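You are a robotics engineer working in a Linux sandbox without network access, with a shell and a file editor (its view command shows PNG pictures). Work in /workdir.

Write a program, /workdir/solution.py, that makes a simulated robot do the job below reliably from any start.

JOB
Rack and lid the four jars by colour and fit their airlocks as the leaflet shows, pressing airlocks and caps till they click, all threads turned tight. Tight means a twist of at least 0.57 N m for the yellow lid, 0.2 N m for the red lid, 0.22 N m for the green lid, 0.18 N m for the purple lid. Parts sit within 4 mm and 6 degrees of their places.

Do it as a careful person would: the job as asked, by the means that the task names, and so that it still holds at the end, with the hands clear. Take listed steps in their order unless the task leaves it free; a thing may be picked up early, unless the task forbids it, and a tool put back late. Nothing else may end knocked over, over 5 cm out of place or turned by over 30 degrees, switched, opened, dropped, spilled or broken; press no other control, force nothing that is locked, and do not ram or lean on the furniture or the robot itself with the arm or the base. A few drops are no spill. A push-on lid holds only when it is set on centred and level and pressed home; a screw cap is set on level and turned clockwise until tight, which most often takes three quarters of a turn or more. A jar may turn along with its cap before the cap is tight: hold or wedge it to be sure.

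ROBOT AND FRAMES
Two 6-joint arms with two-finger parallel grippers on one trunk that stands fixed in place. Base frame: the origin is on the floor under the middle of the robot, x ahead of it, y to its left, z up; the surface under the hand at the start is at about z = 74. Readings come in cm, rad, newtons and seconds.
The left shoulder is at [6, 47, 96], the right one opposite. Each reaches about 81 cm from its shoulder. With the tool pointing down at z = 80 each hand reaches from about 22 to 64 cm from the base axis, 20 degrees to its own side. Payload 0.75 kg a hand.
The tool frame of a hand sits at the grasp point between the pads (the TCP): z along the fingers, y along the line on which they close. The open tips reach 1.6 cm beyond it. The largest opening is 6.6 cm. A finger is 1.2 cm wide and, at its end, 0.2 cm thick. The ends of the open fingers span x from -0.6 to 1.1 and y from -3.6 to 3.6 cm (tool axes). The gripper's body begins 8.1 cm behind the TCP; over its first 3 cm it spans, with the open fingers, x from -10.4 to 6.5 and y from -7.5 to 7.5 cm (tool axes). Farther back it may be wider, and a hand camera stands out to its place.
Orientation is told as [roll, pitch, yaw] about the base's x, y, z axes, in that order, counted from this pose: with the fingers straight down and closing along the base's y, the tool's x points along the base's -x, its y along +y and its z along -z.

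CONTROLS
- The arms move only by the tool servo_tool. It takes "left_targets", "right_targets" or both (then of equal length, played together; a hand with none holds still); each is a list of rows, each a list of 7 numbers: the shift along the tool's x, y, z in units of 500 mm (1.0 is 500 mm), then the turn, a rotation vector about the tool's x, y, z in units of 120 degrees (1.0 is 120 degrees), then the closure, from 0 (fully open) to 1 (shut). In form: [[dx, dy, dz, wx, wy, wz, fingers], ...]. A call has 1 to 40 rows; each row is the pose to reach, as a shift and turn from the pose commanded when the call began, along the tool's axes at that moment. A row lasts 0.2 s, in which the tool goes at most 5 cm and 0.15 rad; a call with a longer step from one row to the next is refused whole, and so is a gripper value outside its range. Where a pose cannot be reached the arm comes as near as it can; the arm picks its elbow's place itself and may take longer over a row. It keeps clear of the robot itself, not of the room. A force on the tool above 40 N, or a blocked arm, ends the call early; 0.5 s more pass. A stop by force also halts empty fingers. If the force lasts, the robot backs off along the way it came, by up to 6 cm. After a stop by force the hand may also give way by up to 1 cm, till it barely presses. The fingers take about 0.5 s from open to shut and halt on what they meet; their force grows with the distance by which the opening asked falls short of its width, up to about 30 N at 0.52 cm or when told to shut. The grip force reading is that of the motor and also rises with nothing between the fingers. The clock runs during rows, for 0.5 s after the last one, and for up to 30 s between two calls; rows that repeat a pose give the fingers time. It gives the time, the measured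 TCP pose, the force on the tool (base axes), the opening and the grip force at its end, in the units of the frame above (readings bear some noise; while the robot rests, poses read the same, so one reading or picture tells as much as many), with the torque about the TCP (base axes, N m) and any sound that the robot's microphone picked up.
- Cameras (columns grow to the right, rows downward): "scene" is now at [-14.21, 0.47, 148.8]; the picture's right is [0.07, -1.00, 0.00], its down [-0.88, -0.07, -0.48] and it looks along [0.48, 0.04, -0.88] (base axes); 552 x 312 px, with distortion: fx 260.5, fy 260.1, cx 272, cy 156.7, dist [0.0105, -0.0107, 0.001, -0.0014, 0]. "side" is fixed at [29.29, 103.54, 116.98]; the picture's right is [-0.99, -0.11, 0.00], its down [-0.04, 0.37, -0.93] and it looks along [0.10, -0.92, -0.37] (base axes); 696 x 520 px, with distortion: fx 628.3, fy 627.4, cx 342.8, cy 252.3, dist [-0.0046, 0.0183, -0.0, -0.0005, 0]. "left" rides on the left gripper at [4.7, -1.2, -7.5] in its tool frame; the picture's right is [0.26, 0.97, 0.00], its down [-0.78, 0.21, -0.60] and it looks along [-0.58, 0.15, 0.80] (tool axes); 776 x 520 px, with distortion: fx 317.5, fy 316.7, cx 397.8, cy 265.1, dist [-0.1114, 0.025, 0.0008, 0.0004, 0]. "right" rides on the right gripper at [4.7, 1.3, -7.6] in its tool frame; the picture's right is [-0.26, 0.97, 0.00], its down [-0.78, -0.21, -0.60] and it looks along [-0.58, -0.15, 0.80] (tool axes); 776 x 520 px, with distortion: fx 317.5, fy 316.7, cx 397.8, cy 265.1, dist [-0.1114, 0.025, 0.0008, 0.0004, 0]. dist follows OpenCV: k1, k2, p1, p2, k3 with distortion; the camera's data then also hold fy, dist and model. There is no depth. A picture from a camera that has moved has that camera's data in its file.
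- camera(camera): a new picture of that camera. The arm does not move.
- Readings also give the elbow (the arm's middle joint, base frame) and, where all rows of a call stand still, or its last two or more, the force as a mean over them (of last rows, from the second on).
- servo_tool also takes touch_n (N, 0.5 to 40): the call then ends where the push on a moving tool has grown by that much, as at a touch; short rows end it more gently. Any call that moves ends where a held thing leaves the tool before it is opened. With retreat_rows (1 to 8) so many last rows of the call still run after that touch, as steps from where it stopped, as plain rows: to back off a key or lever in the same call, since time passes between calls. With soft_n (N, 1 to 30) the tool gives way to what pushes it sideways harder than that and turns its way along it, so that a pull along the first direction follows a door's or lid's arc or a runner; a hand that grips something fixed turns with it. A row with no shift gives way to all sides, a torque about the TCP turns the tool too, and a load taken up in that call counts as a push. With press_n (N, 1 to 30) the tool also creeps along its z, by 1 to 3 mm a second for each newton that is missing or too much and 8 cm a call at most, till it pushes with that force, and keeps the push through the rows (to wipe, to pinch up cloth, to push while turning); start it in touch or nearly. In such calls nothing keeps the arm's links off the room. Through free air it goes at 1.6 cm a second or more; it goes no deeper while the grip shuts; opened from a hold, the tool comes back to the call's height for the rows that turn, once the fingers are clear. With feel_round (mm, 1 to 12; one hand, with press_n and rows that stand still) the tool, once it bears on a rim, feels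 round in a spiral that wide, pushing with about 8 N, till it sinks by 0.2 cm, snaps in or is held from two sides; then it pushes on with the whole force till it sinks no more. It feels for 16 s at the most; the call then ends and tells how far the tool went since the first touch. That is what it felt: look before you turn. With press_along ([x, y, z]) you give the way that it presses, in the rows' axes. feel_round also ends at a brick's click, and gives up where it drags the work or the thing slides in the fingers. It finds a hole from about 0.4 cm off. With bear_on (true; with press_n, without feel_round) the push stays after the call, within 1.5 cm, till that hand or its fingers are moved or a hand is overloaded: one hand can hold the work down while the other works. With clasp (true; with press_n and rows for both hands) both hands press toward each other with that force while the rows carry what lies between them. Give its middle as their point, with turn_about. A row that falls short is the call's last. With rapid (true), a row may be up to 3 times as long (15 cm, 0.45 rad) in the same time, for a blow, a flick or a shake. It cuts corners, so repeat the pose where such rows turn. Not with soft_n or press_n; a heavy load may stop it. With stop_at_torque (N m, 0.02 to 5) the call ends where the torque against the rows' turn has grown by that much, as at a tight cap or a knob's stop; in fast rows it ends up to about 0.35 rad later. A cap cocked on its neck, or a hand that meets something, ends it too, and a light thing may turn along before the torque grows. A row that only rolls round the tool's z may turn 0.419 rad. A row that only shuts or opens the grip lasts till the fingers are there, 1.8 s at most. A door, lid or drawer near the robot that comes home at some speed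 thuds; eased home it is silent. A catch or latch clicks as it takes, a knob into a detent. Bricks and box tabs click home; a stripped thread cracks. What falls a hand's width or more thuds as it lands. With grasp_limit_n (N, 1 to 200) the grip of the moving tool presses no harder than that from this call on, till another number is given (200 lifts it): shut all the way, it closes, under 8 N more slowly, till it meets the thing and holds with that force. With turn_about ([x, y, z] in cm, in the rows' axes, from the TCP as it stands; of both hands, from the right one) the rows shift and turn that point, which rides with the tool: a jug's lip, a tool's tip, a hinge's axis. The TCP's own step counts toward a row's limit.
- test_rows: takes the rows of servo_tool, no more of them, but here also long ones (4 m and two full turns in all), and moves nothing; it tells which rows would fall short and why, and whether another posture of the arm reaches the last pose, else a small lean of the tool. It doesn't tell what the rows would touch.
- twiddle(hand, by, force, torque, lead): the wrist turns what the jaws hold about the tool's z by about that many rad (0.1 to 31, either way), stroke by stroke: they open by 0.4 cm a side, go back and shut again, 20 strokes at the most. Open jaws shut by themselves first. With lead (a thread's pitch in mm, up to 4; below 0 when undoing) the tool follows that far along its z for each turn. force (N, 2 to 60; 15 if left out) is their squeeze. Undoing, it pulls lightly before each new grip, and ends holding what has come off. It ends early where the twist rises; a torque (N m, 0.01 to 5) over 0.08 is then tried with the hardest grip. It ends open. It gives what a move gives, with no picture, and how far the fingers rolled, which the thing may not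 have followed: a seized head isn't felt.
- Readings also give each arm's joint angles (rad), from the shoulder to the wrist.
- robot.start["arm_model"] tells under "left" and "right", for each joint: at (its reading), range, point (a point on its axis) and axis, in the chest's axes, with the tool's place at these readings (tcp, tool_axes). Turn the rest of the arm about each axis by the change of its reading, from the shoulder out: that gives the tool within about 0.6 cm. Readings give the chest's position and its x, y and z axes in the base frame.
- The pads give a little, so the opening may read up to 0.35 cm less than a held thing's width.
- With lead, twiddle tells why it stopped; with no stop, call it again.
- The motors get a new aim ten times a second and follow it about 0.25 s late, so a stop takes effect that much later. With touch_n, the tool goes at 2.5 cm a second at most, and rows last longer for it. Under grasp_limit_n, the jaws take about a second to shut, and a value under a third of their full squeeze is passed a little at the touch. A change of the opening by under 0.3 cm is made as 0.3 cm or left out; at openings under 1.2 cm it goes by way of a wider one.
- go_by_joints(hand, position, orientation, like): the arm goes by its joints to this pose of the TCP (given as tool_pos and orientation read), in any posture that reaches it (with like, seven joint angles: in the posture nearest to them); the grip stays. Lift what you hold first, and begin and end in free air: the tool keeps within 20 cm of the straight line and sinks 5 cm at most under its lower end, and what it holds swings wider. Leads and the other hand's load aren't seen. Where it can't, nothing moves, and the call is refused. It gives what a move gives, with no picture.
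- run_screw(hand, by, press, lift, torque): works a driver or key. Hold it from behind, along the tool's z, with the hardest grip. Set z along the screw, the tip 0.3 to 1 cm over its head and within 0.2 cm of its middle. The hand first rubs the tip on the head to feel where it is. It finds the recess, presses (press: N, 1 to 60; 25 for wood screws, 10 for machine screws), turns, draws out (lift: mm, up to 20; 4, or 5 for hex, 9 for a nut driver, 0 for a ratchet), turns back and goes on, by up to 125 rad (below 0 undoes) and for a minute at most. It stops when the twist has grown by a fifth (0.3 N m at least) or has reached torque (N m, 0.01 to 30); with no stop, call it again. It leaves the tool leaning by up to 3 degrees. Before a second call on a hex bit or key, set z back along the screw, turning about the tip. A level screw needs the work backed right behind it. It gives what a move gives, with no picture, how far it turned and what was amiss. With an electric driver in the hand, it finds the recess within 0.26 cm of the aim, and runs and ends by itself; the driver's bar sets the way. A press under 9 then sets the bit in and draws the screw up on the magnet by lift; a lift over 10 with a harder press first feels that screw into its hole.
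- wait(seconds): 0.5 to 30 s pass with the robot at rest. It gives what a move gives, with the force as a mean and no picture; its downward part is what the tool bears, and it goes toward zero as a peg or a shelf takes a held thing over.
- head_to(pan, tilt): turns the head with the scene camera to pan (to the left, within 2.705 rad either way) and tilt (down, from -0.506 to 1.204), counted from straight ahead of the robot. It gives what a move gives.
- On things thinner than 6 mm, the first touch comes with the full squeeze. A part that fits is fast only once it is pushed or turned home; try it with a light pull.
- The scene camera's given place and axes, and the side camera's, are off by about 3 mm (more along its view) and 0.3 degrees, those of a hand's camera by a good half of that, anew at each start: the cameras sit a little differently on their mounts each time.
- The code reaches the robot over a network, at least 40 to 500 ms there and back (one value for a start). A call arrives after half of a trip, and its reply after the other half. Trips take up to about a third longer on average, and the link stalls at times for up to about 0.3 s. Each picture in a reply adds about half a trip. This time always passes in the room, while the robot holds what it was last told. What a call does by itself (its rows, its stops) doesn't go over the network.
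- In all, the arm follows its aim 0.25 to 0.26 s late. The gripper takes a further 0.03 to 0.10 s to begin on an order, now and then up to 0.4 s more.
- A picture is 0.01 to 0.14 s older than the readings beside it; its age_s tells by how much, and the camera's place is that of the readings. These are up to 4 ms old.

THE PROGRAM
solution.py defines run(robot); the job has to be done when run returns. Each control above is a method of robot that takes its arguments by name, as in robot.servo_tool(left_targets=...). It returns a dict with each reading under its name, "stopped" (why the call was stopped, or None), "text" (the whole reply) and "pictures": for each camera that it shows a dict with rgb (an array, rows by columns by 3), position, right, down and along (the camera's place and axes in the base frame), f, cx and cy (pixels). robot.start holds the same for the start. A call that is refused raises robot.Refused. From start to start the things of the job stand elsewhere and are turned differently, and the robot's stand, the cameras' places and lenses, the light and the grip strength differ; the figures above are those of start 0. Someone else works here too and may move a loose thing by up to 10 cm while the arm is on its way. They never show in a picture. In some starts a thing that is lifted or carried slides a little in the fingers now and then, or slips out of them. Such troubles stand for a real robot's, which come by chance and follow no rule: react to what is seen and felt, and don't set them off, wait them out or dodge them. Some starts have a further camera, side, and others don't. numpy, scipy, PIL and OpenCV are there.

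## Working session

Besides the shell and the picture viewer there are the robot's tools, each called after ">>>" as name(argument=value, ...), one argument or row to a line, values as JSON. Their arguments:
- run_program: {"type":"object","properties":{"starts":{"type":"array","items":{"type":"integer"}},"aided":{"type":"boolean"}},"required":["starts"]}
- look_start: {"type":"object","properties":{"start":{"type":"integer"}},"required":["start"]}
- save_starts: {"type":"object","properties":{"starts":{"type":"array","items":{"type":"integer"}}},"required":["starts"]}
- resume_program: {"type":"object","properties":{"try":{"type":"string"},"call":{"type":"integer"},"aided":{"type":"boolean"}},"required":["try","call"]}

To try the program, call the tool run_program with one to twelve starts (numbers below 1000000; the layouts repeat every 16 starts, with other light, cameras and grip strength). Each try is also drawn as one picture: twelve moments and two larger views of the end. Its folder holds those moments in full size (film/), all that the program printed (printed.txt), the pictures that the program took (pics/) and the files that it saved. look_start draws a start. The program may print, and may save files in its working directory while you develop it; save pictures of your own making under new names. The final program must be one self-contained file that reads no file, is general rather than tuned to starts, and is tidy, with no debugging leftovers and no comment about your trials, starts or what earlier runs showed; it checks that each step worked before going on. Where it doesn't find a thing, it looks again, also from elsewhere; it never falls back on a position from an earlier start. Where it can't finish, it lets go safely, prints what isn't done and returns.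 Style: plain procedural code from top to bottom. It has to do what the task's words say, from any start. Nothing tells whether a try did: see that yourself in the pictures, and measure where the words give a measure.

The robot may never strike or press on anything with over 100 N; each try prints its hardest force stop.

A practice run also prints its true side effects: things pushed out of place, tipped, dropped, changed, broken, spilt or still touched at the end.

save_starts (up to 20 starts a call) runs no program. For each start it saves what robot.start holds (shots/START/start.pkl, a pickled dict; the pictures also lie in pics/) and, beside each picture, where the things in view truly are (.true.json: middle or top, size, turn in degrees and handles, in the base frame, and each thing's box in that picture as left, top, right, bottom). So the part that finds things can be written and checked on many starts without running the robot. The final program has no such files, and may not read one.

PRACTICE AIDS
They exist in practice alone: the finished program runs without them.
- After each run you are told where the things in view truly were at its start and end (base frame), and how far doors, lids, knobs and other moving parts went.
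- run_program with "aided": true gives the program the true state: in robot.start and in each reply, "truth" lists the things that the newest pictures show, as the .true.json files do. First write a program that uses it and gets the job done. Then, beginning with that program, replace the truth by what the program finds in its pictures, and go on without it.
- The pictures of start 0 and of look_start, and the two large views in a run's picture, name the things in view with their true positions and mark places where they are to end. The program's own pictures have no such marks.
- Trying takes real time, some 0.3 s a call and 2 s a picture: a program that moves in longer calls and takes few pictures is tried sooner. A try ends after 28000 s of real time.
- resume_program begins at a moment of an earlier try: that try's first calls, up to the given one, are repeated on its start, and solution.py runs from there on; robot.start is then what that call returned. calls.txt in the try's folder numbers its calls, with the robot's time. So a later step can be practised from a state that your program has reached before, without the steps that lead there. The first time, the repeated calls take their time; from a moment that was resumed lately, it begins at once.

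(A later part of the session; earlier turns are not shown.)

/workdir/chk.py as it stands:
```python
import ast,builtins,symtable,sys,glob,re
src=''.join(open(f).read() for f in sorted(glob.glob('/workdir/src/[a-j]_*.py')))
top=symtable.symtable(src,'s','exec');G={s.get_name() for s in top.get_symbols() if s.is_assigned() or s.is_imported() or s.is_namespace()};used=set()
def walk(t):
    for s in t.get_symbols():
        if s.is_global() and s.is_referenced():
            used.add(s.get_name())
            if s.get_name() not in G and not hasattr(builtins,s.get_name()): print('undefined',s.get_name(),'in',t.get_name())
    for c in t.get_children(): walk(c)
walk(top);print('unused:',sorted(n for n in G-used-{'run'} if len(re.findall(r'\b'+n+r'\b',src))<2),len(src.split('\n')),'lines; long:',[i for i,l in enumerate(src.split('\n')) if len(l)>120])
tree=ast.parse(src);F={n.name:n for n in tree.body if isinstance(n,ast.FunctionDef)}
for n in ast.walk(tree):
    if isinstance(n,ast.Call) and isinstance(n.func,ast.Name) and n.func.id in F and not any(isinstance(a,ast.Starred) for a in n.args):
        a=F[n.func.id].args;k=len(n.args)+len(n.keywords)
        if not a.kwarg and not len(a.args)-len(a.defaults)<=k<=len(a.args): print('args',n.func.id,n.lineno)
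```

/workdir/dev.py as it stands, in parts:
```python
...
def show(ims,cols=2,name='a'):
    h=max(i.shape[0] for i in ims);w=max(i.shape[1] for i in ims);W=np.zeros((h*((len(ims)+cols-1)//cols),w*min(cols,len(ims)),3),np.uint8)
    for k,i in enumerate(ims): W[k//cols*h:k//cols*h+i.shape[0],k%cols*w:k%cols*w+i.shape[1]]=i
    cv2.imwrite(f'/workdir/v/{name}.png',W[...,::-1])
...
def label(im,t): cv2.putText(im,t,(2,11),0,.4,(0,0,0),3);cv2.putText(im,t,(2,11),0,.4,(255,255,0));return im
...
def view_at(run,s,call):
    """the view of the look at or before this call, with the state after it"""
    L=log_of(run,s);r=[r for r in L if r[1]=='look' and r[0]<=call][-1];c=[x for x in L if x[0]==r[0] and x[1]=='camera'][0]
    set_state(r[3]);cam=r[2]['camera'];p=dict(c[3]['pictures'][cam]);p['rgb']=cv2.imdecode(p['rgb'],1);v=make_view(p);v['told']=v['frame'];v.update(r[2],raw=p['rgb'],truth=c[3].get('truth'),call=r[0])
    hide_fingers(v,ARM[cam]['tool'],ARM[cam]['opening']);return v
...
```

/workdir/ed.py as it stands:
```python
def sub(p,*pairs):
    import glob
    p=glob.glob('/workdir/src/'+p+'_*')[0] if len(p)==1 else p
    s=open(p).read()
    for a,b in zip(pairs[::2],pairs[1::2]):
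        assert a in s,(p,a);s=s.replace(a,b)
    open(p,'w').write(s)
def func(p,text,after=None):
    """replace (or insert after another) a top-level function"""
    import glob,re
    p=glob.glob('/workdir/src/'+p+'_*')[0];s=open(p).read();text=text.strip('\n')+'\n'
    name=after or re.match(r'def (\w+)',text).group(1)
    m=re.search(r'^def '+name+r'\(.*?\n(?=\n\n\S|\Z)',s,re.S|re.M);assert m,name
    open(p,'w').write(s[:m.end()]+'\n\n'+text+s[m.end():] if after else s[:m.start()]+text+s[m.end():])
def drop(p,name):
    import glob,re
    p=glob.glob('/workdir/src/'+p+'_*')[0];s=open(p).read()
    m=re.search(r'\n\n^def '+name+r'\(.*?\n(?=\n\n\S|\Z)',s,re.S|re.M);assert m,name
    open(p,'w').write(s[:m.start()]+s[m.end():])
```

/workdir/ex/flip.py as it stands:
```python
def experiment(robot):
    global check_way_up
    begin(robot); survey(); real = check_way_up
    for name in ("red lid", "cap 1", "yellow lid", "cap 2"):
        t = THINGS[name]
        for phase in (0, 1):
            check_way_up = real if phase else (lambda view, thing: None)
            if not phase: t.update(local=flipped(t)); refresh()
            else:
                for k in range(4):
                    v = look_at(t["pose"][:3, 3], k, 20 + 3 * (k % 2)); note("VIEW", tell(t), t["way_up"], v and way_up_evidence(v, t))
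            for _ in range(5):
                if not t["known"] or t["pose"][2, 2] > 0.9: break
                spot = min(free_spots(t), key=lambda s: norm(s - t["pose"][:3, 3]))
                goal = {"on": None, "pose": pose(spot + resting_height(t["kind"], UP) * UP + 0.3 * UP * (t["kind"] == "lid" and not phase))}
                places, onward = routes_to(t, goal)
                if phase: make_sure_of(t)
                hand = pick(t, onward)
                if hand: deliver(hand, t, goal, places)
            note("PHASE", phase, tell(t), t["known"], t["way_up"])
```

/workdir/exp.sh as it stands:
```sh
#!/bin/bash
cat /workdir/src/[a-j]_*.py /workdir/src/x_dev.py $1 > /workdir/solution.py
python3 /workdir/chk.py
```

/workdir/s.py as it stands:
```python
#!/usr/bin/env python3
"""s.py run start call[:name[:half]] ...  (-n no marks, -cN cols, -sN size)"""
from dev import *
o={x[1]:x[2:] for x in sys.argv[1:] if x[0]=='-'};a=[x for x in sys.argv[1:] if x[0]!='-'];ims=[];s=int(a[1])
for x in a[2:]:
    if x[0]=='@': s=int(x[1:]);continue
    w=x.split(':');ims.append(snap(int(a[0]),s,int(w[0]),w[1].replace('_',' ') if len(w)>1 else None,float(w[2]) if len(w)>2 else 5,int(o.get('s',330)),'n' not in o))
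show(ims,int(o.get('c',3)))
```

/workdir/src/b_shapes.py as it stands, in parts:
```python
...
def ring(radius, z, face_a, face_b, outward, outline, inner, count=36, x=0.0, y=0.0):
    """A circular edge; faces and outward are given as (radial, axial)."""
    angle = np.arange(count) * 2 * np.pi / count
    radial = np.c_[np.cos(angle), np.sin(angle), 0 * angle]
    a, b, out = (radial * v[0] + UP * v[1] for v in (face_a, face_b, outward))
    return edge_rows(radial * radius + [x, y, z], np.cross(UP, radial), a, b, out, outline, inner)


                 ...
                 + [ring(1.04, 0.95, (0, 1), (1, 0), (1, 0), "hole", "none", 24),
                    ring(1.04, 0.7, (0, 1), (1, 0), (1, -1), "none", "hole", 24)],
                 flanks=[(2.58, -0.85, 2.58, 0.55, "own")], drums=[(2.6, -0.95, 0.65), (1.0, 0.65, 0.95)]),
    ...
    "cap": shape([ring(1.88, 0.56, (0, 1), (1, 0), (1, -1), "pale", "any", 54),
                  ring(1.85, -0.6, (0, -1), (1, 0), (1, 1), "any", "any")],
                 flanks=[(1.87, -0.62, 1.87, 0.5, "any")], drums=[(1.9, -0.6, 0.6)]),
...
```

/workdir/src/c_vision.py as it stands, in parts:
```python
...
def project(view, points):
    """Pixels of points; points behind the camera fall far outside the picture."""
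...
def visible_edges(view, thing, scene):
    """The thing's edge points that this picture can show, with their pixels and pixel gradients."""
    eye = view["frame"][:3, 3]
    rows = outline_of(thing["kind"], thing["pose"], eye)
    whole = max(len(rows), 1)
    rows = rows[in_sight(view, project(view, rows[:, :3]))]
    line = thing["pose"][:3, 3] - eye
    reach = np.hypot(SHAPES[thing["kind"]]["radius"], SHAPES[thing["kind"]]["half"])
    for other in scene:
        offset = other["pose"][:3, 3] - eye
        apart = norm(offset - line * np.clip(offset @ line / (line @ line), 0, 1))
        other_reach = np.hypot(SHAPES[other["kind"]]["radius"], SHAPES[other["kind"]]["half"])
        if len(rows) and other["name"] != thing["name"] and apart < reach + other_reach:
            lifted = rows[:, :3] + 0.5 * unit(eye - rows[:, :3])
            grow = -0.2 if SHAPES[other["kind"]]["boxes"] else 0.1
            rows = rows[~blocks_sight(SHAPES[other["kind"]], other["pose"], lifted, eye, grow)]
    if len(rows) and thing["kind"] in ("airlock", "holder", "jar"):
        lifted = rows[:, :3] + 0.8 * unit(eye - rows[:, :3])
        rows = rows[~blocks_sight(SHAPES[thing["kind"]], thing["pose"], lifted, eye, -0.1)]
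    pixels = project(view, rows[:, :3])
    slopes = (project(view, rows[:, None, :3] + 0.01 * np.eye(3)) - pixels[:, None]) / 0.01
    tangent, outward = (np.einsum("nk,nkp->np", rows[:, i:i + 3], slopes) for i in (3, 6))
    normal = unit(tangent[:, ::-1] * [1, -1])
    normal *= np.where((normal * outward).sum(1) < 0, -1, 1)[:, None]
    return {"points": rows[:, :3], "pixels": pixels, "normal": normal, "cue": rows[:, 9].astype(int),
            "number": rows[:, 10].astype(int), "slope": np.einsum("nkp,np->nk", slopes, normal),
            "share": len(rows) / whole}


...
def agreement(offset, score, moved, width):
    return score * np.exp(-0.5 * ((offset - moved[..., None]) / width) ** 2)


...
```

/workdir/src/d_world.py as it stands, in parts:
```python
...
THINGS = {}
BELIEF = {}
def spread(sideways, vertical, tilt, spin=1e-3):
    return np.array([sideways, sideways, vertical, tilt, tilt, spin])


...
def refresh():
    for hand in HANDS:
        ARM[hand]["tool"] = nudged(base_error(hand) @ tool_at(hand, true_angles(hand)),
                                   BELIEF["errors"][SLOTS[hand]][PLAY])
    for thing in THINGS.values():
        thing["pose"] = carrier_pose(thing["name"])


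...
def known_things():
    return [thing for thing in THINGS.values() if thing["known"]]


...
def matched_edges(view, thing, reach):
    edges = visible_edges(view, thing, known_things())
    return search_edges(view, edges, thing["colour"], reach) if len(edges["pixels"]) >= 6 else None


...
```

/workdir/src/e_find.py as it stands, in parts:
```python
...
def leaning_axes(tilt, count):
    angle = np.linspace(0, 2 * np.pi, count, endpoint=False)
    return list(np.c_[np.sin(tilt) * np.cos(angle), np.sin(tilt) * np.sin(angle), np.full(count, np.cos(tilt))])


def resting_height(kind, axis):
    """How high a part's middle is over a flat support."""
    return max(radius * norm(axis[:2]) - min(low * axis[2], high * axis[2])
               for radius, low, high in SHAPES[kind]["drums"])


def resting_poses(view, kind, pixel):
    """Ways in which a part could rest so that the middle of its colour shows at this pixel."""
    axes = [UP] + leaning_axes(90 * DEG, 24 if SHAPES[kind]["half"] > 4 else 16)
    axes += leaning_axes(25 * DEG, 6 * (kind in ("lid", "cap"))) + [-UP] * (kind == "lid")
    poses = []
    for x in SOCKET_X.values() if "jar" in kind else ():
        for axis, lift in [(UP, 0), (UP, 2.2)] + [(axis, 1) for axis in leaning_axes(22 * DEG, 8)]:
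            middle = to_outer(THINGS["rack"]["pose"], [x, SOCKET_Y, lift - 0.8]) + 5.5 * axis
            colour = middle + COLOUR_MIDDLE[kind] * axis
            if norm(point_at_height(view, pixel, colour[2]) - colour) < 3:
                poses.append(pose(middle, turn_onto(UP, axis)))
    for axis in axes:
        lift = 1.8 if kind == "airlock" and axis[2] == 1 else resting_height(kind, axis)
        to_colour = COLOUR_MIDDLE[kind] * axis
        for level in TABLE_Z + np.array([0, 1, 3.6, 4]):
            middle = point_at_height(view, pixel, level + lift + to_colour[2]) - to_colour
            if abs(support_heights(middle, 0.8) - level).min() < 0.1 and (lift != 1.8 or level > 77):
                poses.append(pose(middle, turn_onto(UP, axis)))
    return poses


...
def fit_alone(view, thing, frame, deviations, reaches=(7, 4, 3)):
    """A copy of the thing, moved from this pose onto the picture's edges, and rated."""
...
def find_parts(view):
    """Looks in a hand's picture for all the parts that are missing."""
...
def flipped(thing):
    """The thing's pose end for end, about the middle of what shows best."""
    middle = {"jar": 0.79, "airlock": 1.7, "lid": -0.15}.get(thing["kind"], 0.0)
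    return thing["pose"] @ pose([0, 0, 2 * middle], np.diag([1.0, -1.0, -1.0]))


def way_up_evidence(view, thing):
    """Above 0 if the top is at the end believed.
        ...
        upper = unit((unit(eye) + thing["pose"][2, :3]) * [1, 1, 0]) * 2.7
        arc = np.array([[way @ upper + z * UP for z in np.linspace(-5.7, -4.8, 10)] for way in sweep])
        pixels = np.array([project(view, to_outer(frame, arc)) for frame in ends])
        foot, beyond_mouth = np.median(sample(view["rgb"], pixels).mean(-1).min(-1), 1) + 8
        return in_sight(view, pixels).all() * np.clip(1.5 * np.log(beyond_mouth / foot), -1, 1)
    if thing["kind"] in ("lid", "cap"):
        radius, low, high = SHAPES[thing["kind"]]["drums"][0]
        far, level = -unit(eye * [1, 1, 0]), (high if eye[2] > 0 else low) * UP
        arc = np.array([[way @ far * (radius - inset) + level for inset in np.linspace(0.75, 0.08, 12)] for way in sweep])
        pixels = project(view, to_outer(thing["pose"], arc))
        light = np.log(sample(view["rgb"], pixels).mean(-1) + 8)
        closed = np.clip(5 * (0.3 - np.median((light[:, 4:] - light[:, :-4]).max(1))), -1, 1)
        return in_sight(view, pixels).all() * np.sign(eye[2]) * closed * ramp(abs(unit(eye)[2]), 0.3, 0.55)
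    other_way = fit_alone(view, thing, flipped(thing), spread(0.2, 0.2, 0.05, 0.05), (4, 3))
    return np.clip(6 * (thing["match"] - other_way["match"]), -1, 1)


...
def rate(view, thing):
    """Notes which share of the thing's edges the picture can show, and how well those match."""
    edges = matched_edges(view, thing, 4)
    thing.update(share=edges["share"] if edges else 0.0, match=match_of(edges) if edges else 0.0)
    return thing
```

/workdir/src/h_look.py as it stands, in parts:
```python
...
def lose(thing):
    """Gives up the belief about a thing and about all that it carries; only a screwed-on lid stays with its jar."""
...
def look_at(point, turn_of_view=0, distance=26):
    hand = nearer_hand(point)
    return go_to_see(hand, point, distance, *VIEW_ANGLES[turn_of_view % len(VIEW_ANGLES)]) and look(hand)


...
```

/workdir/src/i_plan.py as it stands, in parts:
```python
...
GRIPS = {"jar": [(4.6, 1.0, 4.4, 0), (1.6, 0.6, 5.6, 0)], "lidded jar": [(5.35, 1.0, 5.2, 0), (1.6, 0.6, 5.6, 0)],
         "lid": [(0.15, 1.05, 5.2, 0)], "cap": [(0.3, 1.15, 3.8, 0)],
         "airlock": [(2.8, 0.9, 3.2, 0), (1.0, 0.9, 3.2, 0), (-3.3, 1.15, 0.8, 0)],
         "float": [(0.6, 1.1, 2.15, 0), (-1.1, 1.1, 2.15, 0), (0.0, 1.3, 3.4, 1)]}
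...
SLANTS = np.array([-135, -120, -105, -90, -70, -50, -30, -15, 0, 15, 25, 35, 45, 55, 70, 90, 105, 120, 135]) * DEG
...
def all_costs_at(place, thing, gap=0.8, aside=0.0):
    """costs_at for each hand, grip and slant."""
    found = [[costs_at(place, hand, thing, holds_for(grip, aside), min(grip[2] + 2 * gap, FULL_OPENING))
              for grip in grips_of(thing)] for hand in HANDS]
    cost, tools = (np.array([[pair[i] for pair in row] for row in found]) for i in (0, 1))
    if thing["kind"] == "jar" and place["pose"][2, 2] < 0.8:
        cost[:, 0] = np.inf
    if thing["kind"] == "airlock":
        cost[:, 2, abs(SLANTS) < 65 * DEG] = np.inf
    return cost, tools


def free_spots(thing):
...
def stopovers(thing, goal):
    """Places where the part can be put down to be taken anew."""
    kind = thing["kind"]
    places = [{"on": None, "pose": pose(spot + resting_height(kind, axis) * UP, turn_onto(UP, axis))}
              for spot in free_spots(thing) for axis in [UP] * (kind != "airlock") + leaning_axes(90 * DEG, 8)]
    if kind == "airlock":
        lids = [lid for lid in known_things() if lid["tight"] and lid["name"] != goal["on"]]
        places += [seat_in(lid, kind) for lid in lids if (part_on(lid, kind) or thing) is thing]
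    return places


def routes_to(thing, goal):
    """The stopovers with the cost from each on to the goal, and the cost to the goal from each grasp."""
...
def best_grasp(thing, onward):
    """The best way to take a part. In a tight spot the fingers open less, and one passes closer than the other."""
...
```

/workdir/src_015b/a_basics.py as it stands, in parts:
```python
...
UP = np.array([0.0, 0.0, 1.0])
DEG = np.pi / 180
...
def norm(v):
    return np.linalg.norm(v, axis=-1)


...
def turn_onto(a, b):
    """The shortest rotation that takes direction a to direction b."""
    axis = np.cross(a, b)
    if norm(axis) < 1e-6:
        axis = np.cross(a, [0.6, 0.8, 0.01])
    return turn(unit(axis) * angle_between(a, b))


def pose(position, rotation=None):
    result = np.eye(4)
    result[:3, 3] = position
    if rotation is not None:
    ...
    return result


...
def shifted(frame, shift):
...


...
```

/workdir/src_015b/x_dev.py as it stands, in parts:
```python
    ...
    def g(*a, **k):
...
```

```bash
cd /workdir && cat > /tmp/e.py <<'E'
from ed import *
sub('e','''        arc = np.array([[way @ far * (radius - inset) + level for inset in np.linspace(0.75, 0.08, 12)] for way in sweep])
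''','''        arc = np.array([[way @ far * out + level for out in radius - np.linspace(0.75, 0.08, 12)] for way in sweep])
''','np.clip(5 * (0.3 - np.median((light[:, 4:] - light[:, :-4]).max(1))), -1, 1)','np.clip(8 * (0.28 - np.median((light[:, 4:] - light[:, :-4]).max(1))), -2, 2)')
sub('i','''"lid": [(0.15, 1.05, 5.2, 0)], "cap": [(0.3, 1.15, 3.8, 0)],''','''"lid": [(0.15, 1.05, 5.2, 0), (-0.4, 1.05, 5.2, 0)], "cap": [(0.3, 1.15, 3.8, 0), (-0.3, 1.2, 3.8, 0)],''',
'''    places = [{"on": None, "pose": pose(spot + resting_height(kind, axis) * UP, turn_onto(UP, axis))}
              for spot in free_spots(thing) for axis in [UP] * (kind != "airlock") + leaning_axes(90 * DEG, 8)]
''','''    upset = any(other["kind"] == kind and other["pose"][2, 2] < 0.5 for other in known_things())
    axes = [UP] * (kind != "airlock") + leaning_axes(90 * DEG, 8) * (upset or kind not in ("lid", "cap"))
    places = [{"on": None, "pose": pose(spot + resting_height(kind, axis) * UP, turn_onto(UP, axis))}
              for spot in free_spots(thing) for axis in axes]
''','''"""Places where the part can be put down to be taken anew."""''','''"""Places where the part can be put down to be taken anew; a lid or cap stands on edge only to be turned over."""''',
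'''        cost[:, 2, abs(SLANTS) < 65 * DEG] = np.inf
''','''        cost[:, 2, abs(SLANTS) < 65 * DEG] = np.inf
    if thing["kind"] in ("lid", "cap"):
        cost[:, 1, abs(SLANTS) < 95 * DEG] = np.inf
''')
E
PYTHONPATH=. python3 /tmp/e.py && ./exp.sh ex/flip.py && cat > t44.py <<'E'
exec(open("dev.py").read())
for s in (0,3):
  for name in ("red lid","yellow lid","cap 1","cap 2","cap 3"):
    view_at(17,s,32);t=THINGS[name];t.update(local=shifted(flipped(t),0.3*UP*(t['kind']=='lid')));refresh();t0=time.time()
    spot = min(free_spots(t), key=lambda s: norm(s - t["pose"][:3, 3]))
    goal = {"on": None, "pose": pose(spot + resting_height(t["kind"], UP) * UP)}
    places,onward=routes_to(t,goal);g=best_grasp(t,onward);print(s,name,t['pose'][:3,3],g['cost'],g['hand'],g['index'][1],SLANTS[g['index'][2]]/DEG,g['opening'],time.time()-t0)
E
OMP_NUM_THREADS=1 python3 t44.py
```

```text
unused: [] 2291 lines; long: []
0 red lid [39.75 37.79 75.88] 42.32881993776074 left 1 135.0 6.6 1.1205158233642578
0 yellow lid [30.91 45.52 75.88] 42.41298273825401 left 1 135.0 6.6 1.069305658340454
0 cap 1 [ 27.65 -30.74  75.59] 42.96691201410659 right 1 135.0 5.8 1.1389305591583252
0 cap 2 [ 30.23 -17.4   75.41] 90.36489614404432 right 1 135.0 5.8 1.2000036239624023
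0 cap 3 [ 34.8  -23.26  75.5 ] 97.88122826417181 right 1 135.0 4.9 1.1637341976165771
3 red lid [43.53 33.32 75.93] 42.17848395159011 left 1 -135.0 6.6 1.0979340076446533
3 yellow lid [33.74 35.78 75.91] 42.114324711881665 left 1 135.0 6.6 1.097083330154419
3 cap 1 [ 39.   -22.06  75.59] 45.311876148856534 right 1 135.0 5.8 1.1260995864868164
3 cap 2 [ 39.07 -33.66  75.6 ] 45.98323714493872 right 1 135.0 5.8 1.108590841293335
3 cap 3 [ 30.81 -25.15  75.21] 42.37571771680053 right 1 119.99999999999999 5.8 1.0526998043060303
```

```bash
cd /workdir && python3 - <<'E'
from ed import *
sub('/workdir/ex/flip.py','''            if not phase: t.update(local=flipped(t)); refresh()
            else:
''','''            GRIPS["lid"][1] = (-0.4 if phase else -0.6, 1.05, 5.2, 0)
            if not phase: t.update(local=flipped(t)); refresh()
            else:
                where = t["pose"][:3, 3]; lose(t)
''','v = look_at(t["pose"][:3, 3], k','v = look_at(where, k','"cap 1", "yellow lid", "cap 2"','"cap", "yellow lid", "cap"','t = THINGS[name]','t = THINGS.get(name) or max((c for c in known_things() if c["kind"] == "cap" and not c.get("used")), key=lambda c: c["pose"][2, 2]); t["used"] = 1')
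E
./exp.sh ex/flip.py
```

```text
unused: [] 2291 lines; long: []
```

>>> run_program(
  starts=[0,3],
  aided=true,
)

```text
start 0: the program ran to its end; ended at 776 s after 377 calls; force stops 0; side effects: none; picture: runs/018_start0/film.png
truly, at the start (base frame, cm): jar rack middle [41.4, 13.1, 75.8], turned -85.0 degrees; yellow banded jar middle [48.4, 37.2, 80.5], turned -90.0 degrees; blue float middle [42.7, -20.2, 76.7], turned 79.0 degrees; red banded jar middle [49.5, 55.4, 80.5], turned -96.0 degrees; blue float middle [37.7, -18.7, 76.7], turned -24.0 degrees; green banded jar middle [39.6, 52.8, 80.5], turned -90.0 degrees; blue float middle [27.3, -10.5, 76.7], turned 173.0 degrees; purple banded jar middle [48.4, 45.0, 80.5], turned -90.0 degrees; blue float middle [42.5, -29.2, 76.7], turned -116.0 degrees; yellow lid middle [30.8, 45.0, 75.9], turned -90.0 degrees; clear airlock middle [48.1, -12.3, 79.8], turned -90.0 degrees; white dust cap middle [34.1, -12.3, 75.6], turned -90.0 degrees; red lid middle [39.6, 37.2, 75.9], turned -90.0 degrees; clear airlock middle [61.0, -22.1, 75.6], turned 172.0 degrees; white dust cap middle [29.6, -18.1, 75.6], turned -90.0 degrees; green lid middle [30.8, 37.2, 75.9], turned -90.0 degrees
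truly, at the end (base frame, cm): jar rack middle [41.4, 13.1, 75.8], turned -85.0 degrees; yellow banded jar middle [48.4, 37.2, 80.5], turned -90.0 degrees; blue float middle [42.7, -20.2, 76.7], turned 79.0 degrees; red banded jar middle [49.5, 55.4, 80.5], turned -96.0 degrees; blue float middle [38.1, -18.5, 76.7], turned -24.0 degrees; green banded jar middle [39.6, 52.8, 80.5], turned -90.0 degrees; blue float middle [27.3, -10.5, 76.7], turned 173.0 degrees; purple banded jar middle [48.4, 45.0, 80.5], turned -90.0 degrees; blue float middle [42.5, -29.2, 76.7], turned -116.0 degrees; yellow lid middle [38.5, 65.7, 74.9], turned 23.0 degrees; clear airlock middle [48.1, -12.3, 79.8], turned -90.0 degrees; white dust cap middle [42.2, -41.2, 74.6], turned -121.0 degrees; red lid middle [27.5, 11.4, 74.9], turned -65.0 degrees; clear airlock middle [61.0, -22.1, 75.6], turned 172.0 degrees; white dust cap middle [29.6, -18.1, 75.6], turned -90.0 degrees; green lid middle [30.8, 37.2, 75.9], turned -90.0 degrees

start 3: the program ran to its end; ended at 681 s after 379 calls; force stops 0; side effects: none; picture: runs/018_start3/film.png
truly, at the start (base frame, cm): jar rack middle [47.4, 2.8, 75.8], turned -87.0 degrees; yellow banded jar middle [53.0, 27.4, 80.5], turned -92.0 degrees; blue float middle [48.6, -34.9, 76.7], turned -92.0 degrees; red banded jar middle [61.4, 45.0, 79.5], turned 164.0 degrees; blue float middle [39.0, -27.5, 76.7], turned 158.0 degrees; green banded jar middle [43.8, 44.1, 80.5], turned -140.0 degrees; blue float middle [46.8, -24.1, 76.7], turned 39.0 degrees; purple banded jar middle [53.2, 35.2, 80.5], turned -92.0 degrees; blue float middle [52.6, -45.1, 75.1], turned -179.0 degrees; yellow lid middle [34.1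, 35.6, 75.9], turned -101.0 degrees; clear airlock middle [53.1, -22.3, 79.8], turned -90.0 degrees; white dust cap middle [39.1, -22.3, 75.6], turned -90.0 degrees; red lid middle [44.0, 33.1, 75.9], turned 70.0 degrees; clear airlock middle [53.1, -28.1, 79.8], turned -90.0 degrees; white dust cap middle [30.9, -25.4, 75.3], turned 47.0 degrees; green lid middle [35.4, 28.0, 75.9], turned -92.0 degrees
truly, at the end (base frame, cm): jar rack middle [47.4, 2.8, 75.8], turned -87.0 degrees; yellow banded jar middle [53.0, 27.4, 80.5], turned -92.0 degrees; blue float middle [48.6, -34.9, 76.7], turned -92.0 degrees; red banded jar middle [61.4, 45.0, 79.5], turned 164.0 degrees; blue float middle [39.0, -27.5, 76.7], turned 158.0 degrees; green banded jar middle [43.8, 44.1, 80.5], turned -140.0 degrees; blue float middle [46.8, -24.1, 76.7], turned 39.0 degrees; purple banded jar middle [53.2, 35.2, 80.5], turned -92.0 degrees; blue float middle [52.6, -45.1, 75.1], turned -179.0 degrees; yellow lid middle [35.8, -12.0, 74.9], turned -97.0 degrees; clear airlock middle [53.1, -22.3, 79.8], turned -90.0 degrees; white dust cap middle [34.5, 4.3, 74.6], turned -11.0 degrees; red lid middle [31.7, 14.9, 74.9], turned 38.0 degrees; clear airlock middle [53.1, -28.1, 79.8], turned -90.0 degrees; white dust cap middle [30.9, -25.4, 75.3], turned 47.0 degrees; green lid middle [35.4, 28.0, 75.9], turned -92.0 degrees
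```

```bash
cd /workdir && for s in 0 3; do echo == $s; sed -n '/<survey/,/END/p' runs/018_start$s/out.txt | grep -E "PHASE|VIEW|<pick|lose|accept|>put|Trace" | sed -E 's/\([-0-9.,]+\)//g; s/ +/ /g' | cut -c1-110; done
```

```text
== 0
 36 82 <pick red lid t178 m0.75 s0.82 err T0 = left
 36 82 >put left red lid t178 m0.75 s0.82 err T0 @None t90 False
 56 123 <pick red lid t91 m0.53 s0.90 err T89 = left
 56 123 >put left red lid t91 m0.53 s0.90 err T89 @None t0 True
 65 142 PHASE 0 red lid t0 m0.61 s1.00 err T180 True 3.0
 65 142 <lose red lid t0 m0.61 s1.00 err T180 = None
 67 148 <accept_sighting red lid t168 m0.84 s1.00 err T180 red lid t171 m0.83 s1.00 err T180 = None
 67 148 VIEW red lid t168 m0.84 s1.00 err T180 2.0 2.0
 69 152 VIEW red lid t173 m0.72 s1.00 err T180 3.0 2.0
 71 158 VIEW red lid t175 m0.75 s1.00 err T180 3.0 2.0
 73 163 VIEW red lid t175 m0.92 s1.00 err T180 3.0 2.0
 82 178 <pick red lid t174 m0.90 s0.84 err T179 = left
 82 178 >put left red lid t174 m0.90 s0.84 err T179 @None t90 False
 91 196 <lose red lid t90 m0.00 s1.00 = None
 91 196 <accept_sighting red lid t1 m0.73 s1.00 err T180 red lid t0 m0.73 s1.00 err T180 = None
 91 196 PHASE 1 red lid t1 m0.73 s1.00 err T180 True 0.23709491946786687
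 102 222 <pick cap 4 t170 m0.89 s0.76 err T0 = right
 102 222 >put right cap 4 t170 m0.89 s0.76 err T0 @None t90 False
 105 230 >put right cap 4 t102 m0.84 s0.80 err T80 @None t90 False
 125 270 <pick cap 4 t90 m0.76 s0.65 err T90 = right
 125 270 >put right cap 4 t90 m0.76 s0.65 err T90 @None t0 True
 134 287 PHASE 0 cap 4 t1 m0.89 s1.00 err T180 True 3.0
 134 287 <lose cap 4 t1 m0.89 s1.00 err T180 = None
 136 292 <accept_sighting cap 4 t172 m0.90 s1.00 err T180 cap 4 t8 m0.90 s1.00 err T180 = None
 136 292 VIEW cap 4 t172 m0.90 s1.00 err T180 1.0 2.0
 138 296 VIEW cap 4 t176 m0.73 s1.00 err T180 3.0 2.0
 140 302 VIEW cap 4 t176 m0.66 s1.00 err T180 3.0 2.0
 142 307 VIEW cap 4 t176 m0.96 s1.00 err T180 3.0 0.8135697841644287
 151 324 <pick cap 4 t178 m0.83 s0.82 err T180 = right
 151 324 >put right cap 4 t178 m0.83 s0.82 err T180 @None t90 False
 170 361 <pick cap 4 t84 m0.55 s0.68 err T90 = right
 170 361 >put right cap 4 t84 m0.55 s0.68 err T90 @None t90 False
 188 395 <pick cap 4 t92 m0.78 s0.70 err T90 = right
 188 395 >put right cap 4 t92 m0.78 s0.70 err T90 @None t90 False
 205 420 <pick cap 4 t89 m0.76 s0.74 err T90 = right
 205 420 >put right cap 4 t89 m0.76 s0.74 err T90 @None t0 True
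 214 438 PHASE 1 cap 4 t1 m0.90 s1.00 err T0 True 3.0
 224 460 <pick yellow lid t179 m0.74 s0.85 err T0 = left
 224 460 >put left yellow lid t179 m0.74 s0.85 err T0 @None t90 False
 244 501 <pick yellow lid t91 m0.58 s0.86 err T89 = left
 244 501 >put left yellow lid t91 m0.58 s0.86 err T89 @None t0 True
 253 519 PHASE 0 yellow lid t1 m0.70 s1.00 True 3.0
 253 519 <lose yellow lid t1 m0.70 s1.00 = None
 255 524 <accept_sighting yellow lid t166 m0.81 s1.00 yellow lid t170 m0.81 s1.00 = None
 255 524 VIEW yellow lid t166 m0.81 s1.00 2.0 2.0
 257 528 VIEW yellow lid t171 m0.75 s1.00 3.0 2.0
 259 534 VIEW yellow lid t174 m0.77 s1.00 3.0 2.0
 261 539 VIEW yellow lid t174 m0.97 s1.00 3.0 2.0
 270 553 <pick yellow lid t177 m0.78 s0.86 err T179 = left
 270 553 >put left yellow lid t177 m0.78 s0.86 err T179 @None t90 False
 289 591 <pick yellow lid t90 m0.61 s0.85 err T91 = left
 289 591 >put left yellow lid t90 m0.61 s0.85 err T91 @None t0 True
 298 609 PHASE 1 yellow lid t1 m0.94 s1.00 err T0 True 3.0
 314 649 <pick cap 3 t176 m0.71 s1.00 = None
 324 668 <pick cap 3 t180 m0.73 s0.67 = right
 324 668 >put right cap 3 t180 m0.73 s0.67 @None t90 False
 342 705 <pick cap 3 t91 m0.95 s0.64 = right
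 342 705 >put right cap 3 t91 m0.95 s0.64 @None t0 True
 351 723 PHASE 0 cap 3 t0 m0.90 s1.00 True 3.0
 351 723 <lose cap 3 t0 m0.90 s1.00 = None
 353 728 <accept_sighting cap 3 t178 m0.98 s1.00 cap 3 t2 m0.98 s1.00 = None
 353 728 VIEW cap 3 t178 m0.98 s1.00 1.0 2.0
 355 732 VIEW cap 3 t177 m0.72 s1.00 3.0 2.0
 357 738 VIEW cap 3 t176 m0.76 s1.00 3.0 2.0
 359 743 VIEW cap 3 t176 m0.92 s1.00 3.0 1.4876153469085693
 368 758 <pick cap 3 t178 m0.91 s0.89 = right
 368 758 >put right cap 3 t178 m0.91 s0.89 @None t90 False
 377 775 <lose cap 3 t90 m0.16 s1.00 = None
 377 775 PHASE 1 cap 3 t90 m0.16 s1.00 False 3.0
== 3
 41 74 <pick red lid t179 m0.60 s0.83 err T0 = left
 41 74 >put left red lid t179 m0.60 s0.83 err T0 @None t90 False
 60 109 <pick red lid t90 m0.59 s0.84 err T90 = left
 60 109 >put left red lid t90 m0.59 s0.84 err T90 @None t0 True
 69 124 PHASE 0 red lid t0 m0.65 s1.00 err T180 True 3.0
 69 124 <lose red lid t0 m0.65 s1.00 err T180 = None
 72 130 <accept_sighting red lid t167 m0.74 s1.00 err T180 red lid t170 m0.79 s1.00 err T180 = None
 72 130 VIEW red lid t167 m0.74 s1.00 err T180 2.0 2.0
 74 134 VIEW red lid t171 m0.68 s1.00 err T180 3.0 2.0
 76 139 VIEW red lid t174 m0.76 s1.00 err T180 3.0 2.0
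 78 143 VIEW red lid t174 m0.95 s1.00 err T180 3.0 2.0
 88 157 <pick red lid t174 m0.89 s0.84 err T180 = left
 88 157 >put left red lid t174 m0.89 s0.84 err T180 @None t90 False
 97 172 <lose red lid t90 m0.04 s1.00 = None
 97 172 <accept_sighting red lid t179 m0.67 s1.00 err T180 red lid t0 m0.68 s1.00 err T180 = None
 112 201 <pick red lid t180 m0.50 s0.73 err T180 = left
 112 201 >put left red lid t180 m0.50 s0.73 err T180 @None t90 False
 130 236 <pick red lid t89 m0.92 s0.82 err T90 = left
 130 236 >put left red lid t89 m0.92 s0.82 err T90 @None t0 True
 139 250 PHASE 1 red lid t0 m0.92 s1.00 err T0 True 2.88331483013133
 155 284 <pick cap 1 t178 m0.83 s0.80 err T0 = right
 155 284 >put right cap 1 t178 m0.83 s0.80 err T0 @None t90 False
 164 299 <lose cap 1 t90 m0.05 s1.00 = None
 164 299 <accept_sighting cap 1 t0 m0.92 s1.00 cap 1 t1 m0.92 s1.00 = None
 164 299 PHASE 0 cap 1 t0 m0.92 s1.00 True 1.0
 164 299 <lose cap 1 t0 m0.92 s1.00 = None
 166 304 <accept_sighting cap 1 t179 m0.92 s1.00 cap 1 t1 m0.92 s1.00 = None
 166 304 VIEW cap 1 t179 m0.92 s1.00 1.0 2.0
 168 307 VIEW cap 1 t177 m0.83 s1.00 3.0 2.0
 170 313 VIEW cap 1 t176 m0.76 s1.00 3.0 2.0
 172 317 VIEW cap 1 t177 m0.96 s1.00 3.0 0.8529183864593506
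 181 331 <pick cap 1 t179 m0.62 s0.75 err T179 = right
 181 331 >put right cap 1 t179 m0.62 s0.75 err T179 @None t90 False
 201 370 <pick cap 1 t89 m0.40 s0.70 err T90 = left
 201 370 >put left cap 1 t89 m0.40 s0.70 err T90 @None t0 True
 210 384 PHASE 1 cap 1 t1 m0.92 s1.00 err T0 True 3.0
 219 400 <pick yellow lid t179 m0.71 s0.86 err T0 = left
 219 400 >put left yellow lid t179 m0.71 s0.86 err T0 @None t90 False
 238 438 <pick yellow lid t90 m0.60 s0.88 err T90 = right
 238 438 >put right yellow lid t90 m0.60 s0.88 err T90 @None t0 True
 247 454 PHASE 0 yellow lid t0 m0.67 s1.00 err T180 True 3.0
 247 454 <lose yellow lid t0 m0.67 s1.00 err T180 = None
 249 459 <accept_sighting yellow lid t162 m0.90 s1.00 err T180 yellow lid t171 m0.87 s1.00 err T180 = None
 249 459 VIEW yellow lid t162 m0.90 s1.00 err T180 2.0 2.0
 251 462 VIEW yellow lid t163 m0.56 s1.00 err T180 3.0 2.0
 253 468 VIEW yellow lid t179 m0.78 s1.00 err T180 3.0 2.0
 255 472 VIEW yellow lid t180 m0.81 s1.00 err T180 3.0 2.0
 264 486 <pick yellow lid t179 m0.69 s0.87 err T180 = right
 264 486 >put right yellow lid t179 m0.69 s0.87 err T180 @None t90 False
 267 495 >put right yellow lid t98 m0.86 s0.83 err T90 @None t90 False
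 269 498 >put right yellow lid t82 m0.76 s0.84 err T82 @None t90 False
 288 527 <pick yellow lid t90 m0.13 s0.84 err T90 = right
 288 527 >put right yellow lid t90 m0.13 s0.84 err T90 @None t0 True
 297 543 PHASE 1 yellow lid t1 m0.94 s0.89 err T0 True 3.0
 307 560 <pick cap 2 t178 m0.93 s0.85 = right
 307 560 >put right cap 2 t178 m0.93 s0.85 @None t90 False
 325 590 <pick cap 2 t94 m0.82 s0.64 = right
 325 590 >put right cap 2 t94 m0.82 s0.64 @None t0 True
 334 604 PHASE 0 cap 2 t1 m0.92 s1.00 True 3.0
 334 604 <lose cap 2 t1 m0.92 s1.00 = None
 336 609 <accept_sighting cap 2 t179 m0.93 s1.00 cap 2 t1 m0.93 s1.00 = None
 336 609 VIEW cap 2 t179 m0.93 s1.00 1.0 2.0
 338 612 VIEW cap 2 t177 m0.73 s1.00 2.508687734603882 1.5086877346038818
 340 618 VIEW cap 2 t177 m0.77 s1.00 3.0 2.0
 342 622 VIEW cap 2 t177 m0.93 s1.00 3.0 0.7057435512542725
 351 636 <pick cap 2 t179 m0.84 s0.89 = right
 351 636 >put right cap 2 t179 m0.84 s0.89 @None t90 False
 370 666 <pick cap 2 t89 m0.69 s0.78 = right
 370 666 >put right cap 2 t89 m0.69 s0.78 @None t0 True
 379 680 PHASE 1 cap 2 t1 m0.91 s1.00 True 3.0
```

```bash
cd /workdir && ./s.py 18 0 67:red_lid:4 71:red_lid:4 91:red_lid:4 82:red_lid:4 289:yellow_lid:4 170:cap_4:3 377:cap_3:6 @3 251:yellow_lid:4 288:yellow_lid:4 112:red_lid:4 201:cap_1:3 267:yellow_lid:4 -c4 -s300
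```

```text
(no output)
```

View /workdir/v/a.png

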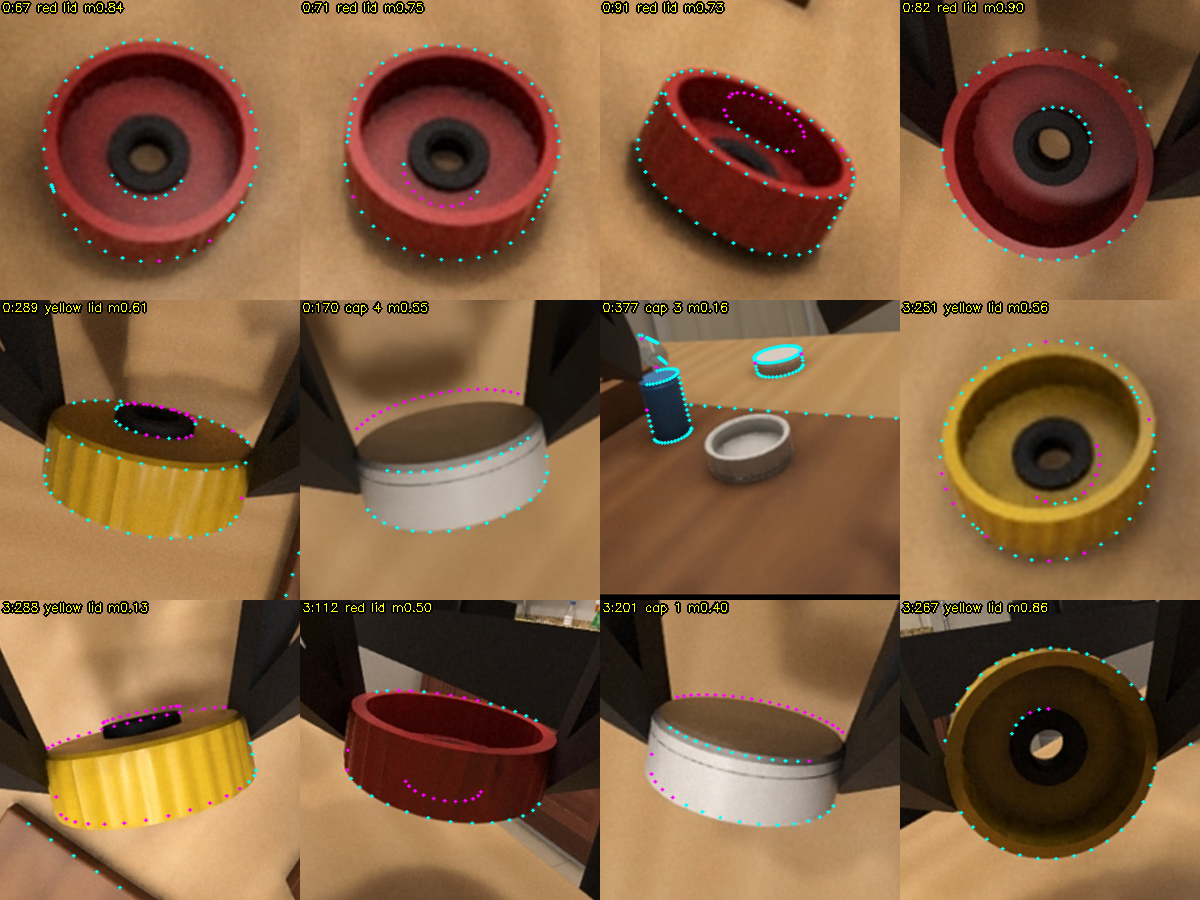

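```bash
cd /workdir && cat > /tmp/e.py <<'E'
from ed import *
sub('c','("airlock", "holder", "jar")','("airlock", "holder", "jar", "lid")')
sub('b','''"none", "hole", 24)],''','''"none", "hole", 24),
                    ring(2.25, -0.95, (0, -1), (0, -1), (1, 0), "none", "darker")],''',
'''(1, 1), "any", "any")],''','''(1, 1), "any", "any"),
                  ring(1.62, -0.6, (0, -1), (0, -1), (1, 0), "none", "darker")],''')
E
PYTHONPATH=. python3 /tmp/e.py && cat > t45.py <<'E'
exec(open("dev.py").read())
for s,name,calls in ((0,'red lid',(65,67,69,71,73,75,91)),(0,'yellow lid',(253,255,257,259,261)),(3,'red lid',(69,72,74,76,78,97)),(3,'yellow lid',(247,249,251,253,255)),(0,'cap 4',(134,136,138,140,142)),(0,'cap 3',(351,353,355,357,359,377)),(3,'cap 1',(164,166,168,170,172)),(3,'cap 2',(334,336,338,340,342))):
    o=[]
    for c in calls:
        v=view_at(18,s,c);t=THINGS[name];p=t['pose'][:3,3].copy();lose(t);refresh();BELIEF['cov'][:66,:66]*=1e-4;find_parts(v)
        o.append('%d: '%c+('t%.0f m%.2f z%.1f w%.1f'%(np.arccos(t['pose'][2,2])/DEG,rate(v,t)['match'],t['pose'][2,3],t['way_up']) if t['known'] else 'none'))
    print(s,name,' | '.join(o))
E
OMP_NUM_THREADS=1 python3 t45.py; sed -i 's/ + \[-UP\] \* (kind == "lid")//; s/    axes += leaning_axes(25 \* DEG, 6 \* (kind in ("lid", "cap")))/    axes += (leaning_axes(25 * DEG, 6) + [-UP]) * (kind in ("lid", "cap"))/' src/e_find.py; OMP_NUM_THREADS=1 python3 t45.py | tail -4
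```

```text
0 red lid 65: t180 m0.88 z75.0 w2.0 | 67: t179 m0.92 z75.1 w2.0 | 69: t180 m0.91 z75.1 w2.0 | 71: t180 m0.95 z75.1 w2.0 | 73: t178 m0.99 z75.3 w2.0 | 75: t178 m0.91 z75.1 w2.0 | 91: t180 m0.92 z75.1 w0.9
0 yellow lid 253: t180 m0.97 z75.0 w2.0 | 255: t179 m0.93 z75.1 w2.0 | 257: t179 m0.96 z75.0 w2.0 | 259: t179 m0.95 z75.0 w2.0 | 261: t178 m0.99 z75.2 w2.0
3 red lid 69: t180 m0.92 z75.0 w2.0 | 72: t179 m0.93 z75.1 w2.0 | 74: t179 m0.96 z75.0 w2.0 | 76: t179 m0.94 z75.1 w2.0 | 78: t179 m1.00 z75.3 w2.0 | 97: t180 m0.90 z75.1 w1.2
3 yellow lid 247: t180 m0.95 z75.1 w2.0 | 249: t179 m0.98 z75.1 w2.0 | 251: t179 m0.88 z75.1 w2.0 | 253: t179 m0.96 z75.1 w2.0 | 255: t178 m0.99 z75.3 w2.0
0 cap 4 134: t180 m0.59 z74.8 w1.0 | 136: t172 m0.74 z74.8 w1.0 | 138: none | 140: none | 142: t1 m1.00 z75.0 w0.6
0 cap 3 351: none | 353: t178 m0.86 z75.8 w1.0 | 355: none | 357: t178 m0.79 z75.8 w1.0 | 359: t178 m0.98 z76.0 w0.0 | 377: t1 m0.90 z75.8 w0.5
3 cap 1 164: t180 m0.67 z74.6 w1.0 | 166: t179 m0.82 z74.7 w1.0 | 168: t179 m0.79 z74.8 w1.0 | 170: t179 m0.76 z74.6 w1.0 | 172: t1 m1.00 z74.8 w0.2
3 cap 2 334: t176 m0.58 z74.5 w0.0 | 336: t179 m0.83 z74.7 w1.0 | 338: none | 340: none | 342: t179 m0.95 z74.9 w0.2
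0 cap 4 134: t180 m0.59 z74.8 w1.0 | 136: t172 m0.74 z74.8 w1.0 | 138: none | 140: none | 142: t1 m1.00 z75.0 w0.6
0 cap 3 351: none | 353: t178 m0.86 z75.8 w1.0 | 355: none | 357: t178 m0.79 z75.8 w1.0 | 359: t178 m0.98 z76.0 w0.0 | 377: t1 m0.90 z75.8 w0.5
3 cap 1 164: t180 m0.67 z74.6 w1.0 | 166: t179 m0.82 z74.7 w1.0 | 168: t179 m0.79 z74.8 w1.0 | 170: t179 m0.76 z74.6 w1.0 | 172: t1 m1.00 z74.8 w0.2
3 cap 2 334: t176 m0.58 z74.5 w0.0 | 336: t179 m0.83 z74.7 w1.0 | 338: none | 340: none | 342: t179 m0.95 z74.9 w0.2
```

```bash
cd /workdir && cat > t46.py <<'E'
exec(open("dev.py").read())
ims=[]
for s,name,calls in ((0,'cap 4',(134,138,140,142)),(0,'cap 3',(351,359)),(3,'cap 1',(164,172)),(3,'cap 2',(334,338,340,342))):
    for c in calls:
        v=view_at(18,s,c);t=THINGS[name];p=t['pose'][:3,3].copy()
        f=fit_alone(v,t,pose(p,np.diag([1.,-1,-1])),spread(.4,.2,.05,.05));t.update(pose=f['pose'],match=f['match'])
        size=300;cc=project(v,p);k=v['lens'][0]/norm(v['frame'][:3,3]-p)*2.6;sc=size/2/k
        im=cv2.warpAffine(v['raw'],np.array([[sc,0,size/2-sc*cc[0]],[0,sc,size/2-sc*cc[1]]]),(size,size),flags=cv2.INTER_CUBIC)
        e=matched_edges(v,t,3);g=agreement(e['offset'],e['score'],np.zeros(len(e['pixels'])),1.5).max(1)
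        for q,a in zip(e['pixels'],g): cv2.circle(im,tuple(np.clip(((q-cc)*sc+size/2)*16,-9999,99999).astype(int).tolist()),20,(0,255,255) if a>.6 else (255,0,255),-1,cv2.LINE_AA,4)
        ims.append(label(im[::-1,::-1].copy(),'%d m%.2f e%.2f'%(c,f['match'],way_up_evidence(v,t))))
show(ims,4)
E
OMP_NUM_THREADS=1 python3 t46.py
```

```text
(no output)
```

View /workdir/v/a.png

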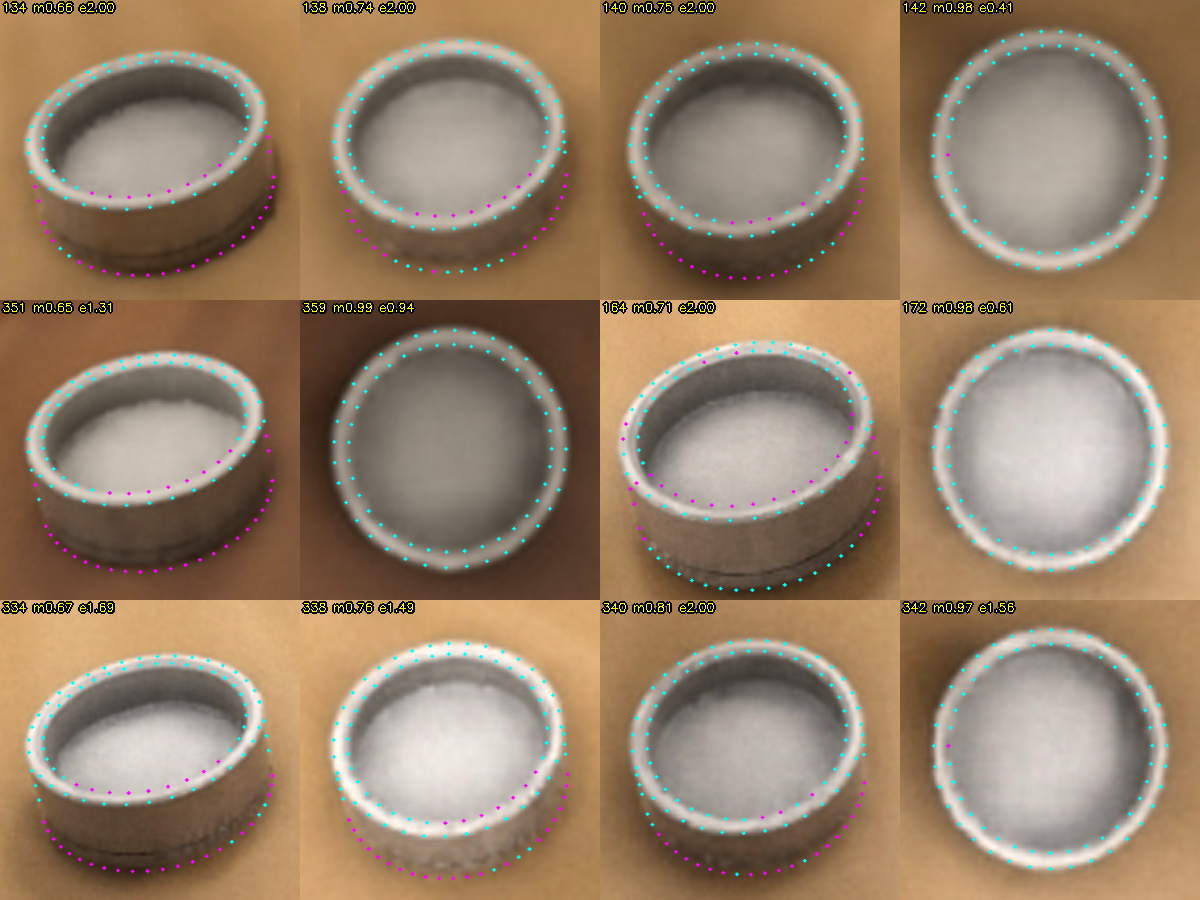

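```bash
cd /workdir && cat > /tmp/e.py <<'E'
from ed import *
sub('b','ring(1.62, -0.6, (0, -1), (0, -1),','ring(1.62, -0.6, (0, -1), (-0.8, -0.6),')
sub('e','''        closed = np.clip(8 * (0.28 - np.median((light[:, 4:] - light[:, :-4]).max(1))), -2, 2)
''','''        rim_step = np.median((light[:, 4:] - light[:, :-4]).max(1))
        closed = np.clip(2 - rim_step / (0.14 if thing["kind"] == "lid" else 0.085), -2, 2)
''')
E
PYTHONPATH=. python3 /tmp/e.py; OMP_NUM_THREADS=1 python3 t45.py | tail -4; ./exp.sh; cp -r src src_019
```

```text
0 cap 4 134: t180 m0.63 z74.8 w1.0 | 136: t172 m0.74 z74.8 w1.0 | 138: none | 140: none | 142: t179 m0.94 z75.0 w0.8
0 cap 3 351: none | 353: t178 m0.86 z75.8 w1.0 | 355: none | 357: t178 m0.80 z75.8 w1.0 | 359: t178 m0.98 z76.0 w1.0 | 377: t179 m0.64 z75.8 w0.6
3 cap 1 164: t180 m0.75 z74.6 w1.0 | 166: t179 m0.82 z74.7 w1.0 | 168: t179 m0.82 z74.8 w1.0 | 170: t179 m0.79 z74.6 w1.0 | 172: t179 m0.95 z74.8 w1.0
3 cap 2 334: t176 m0.63 z74.5 w0.9 | 336: t179 m0.83 z74.7 w1.0 | 338: none | 340: none | 342: t179 m0.95 z74.9 w1.0
unused: [] 2294 lines; long: []
```

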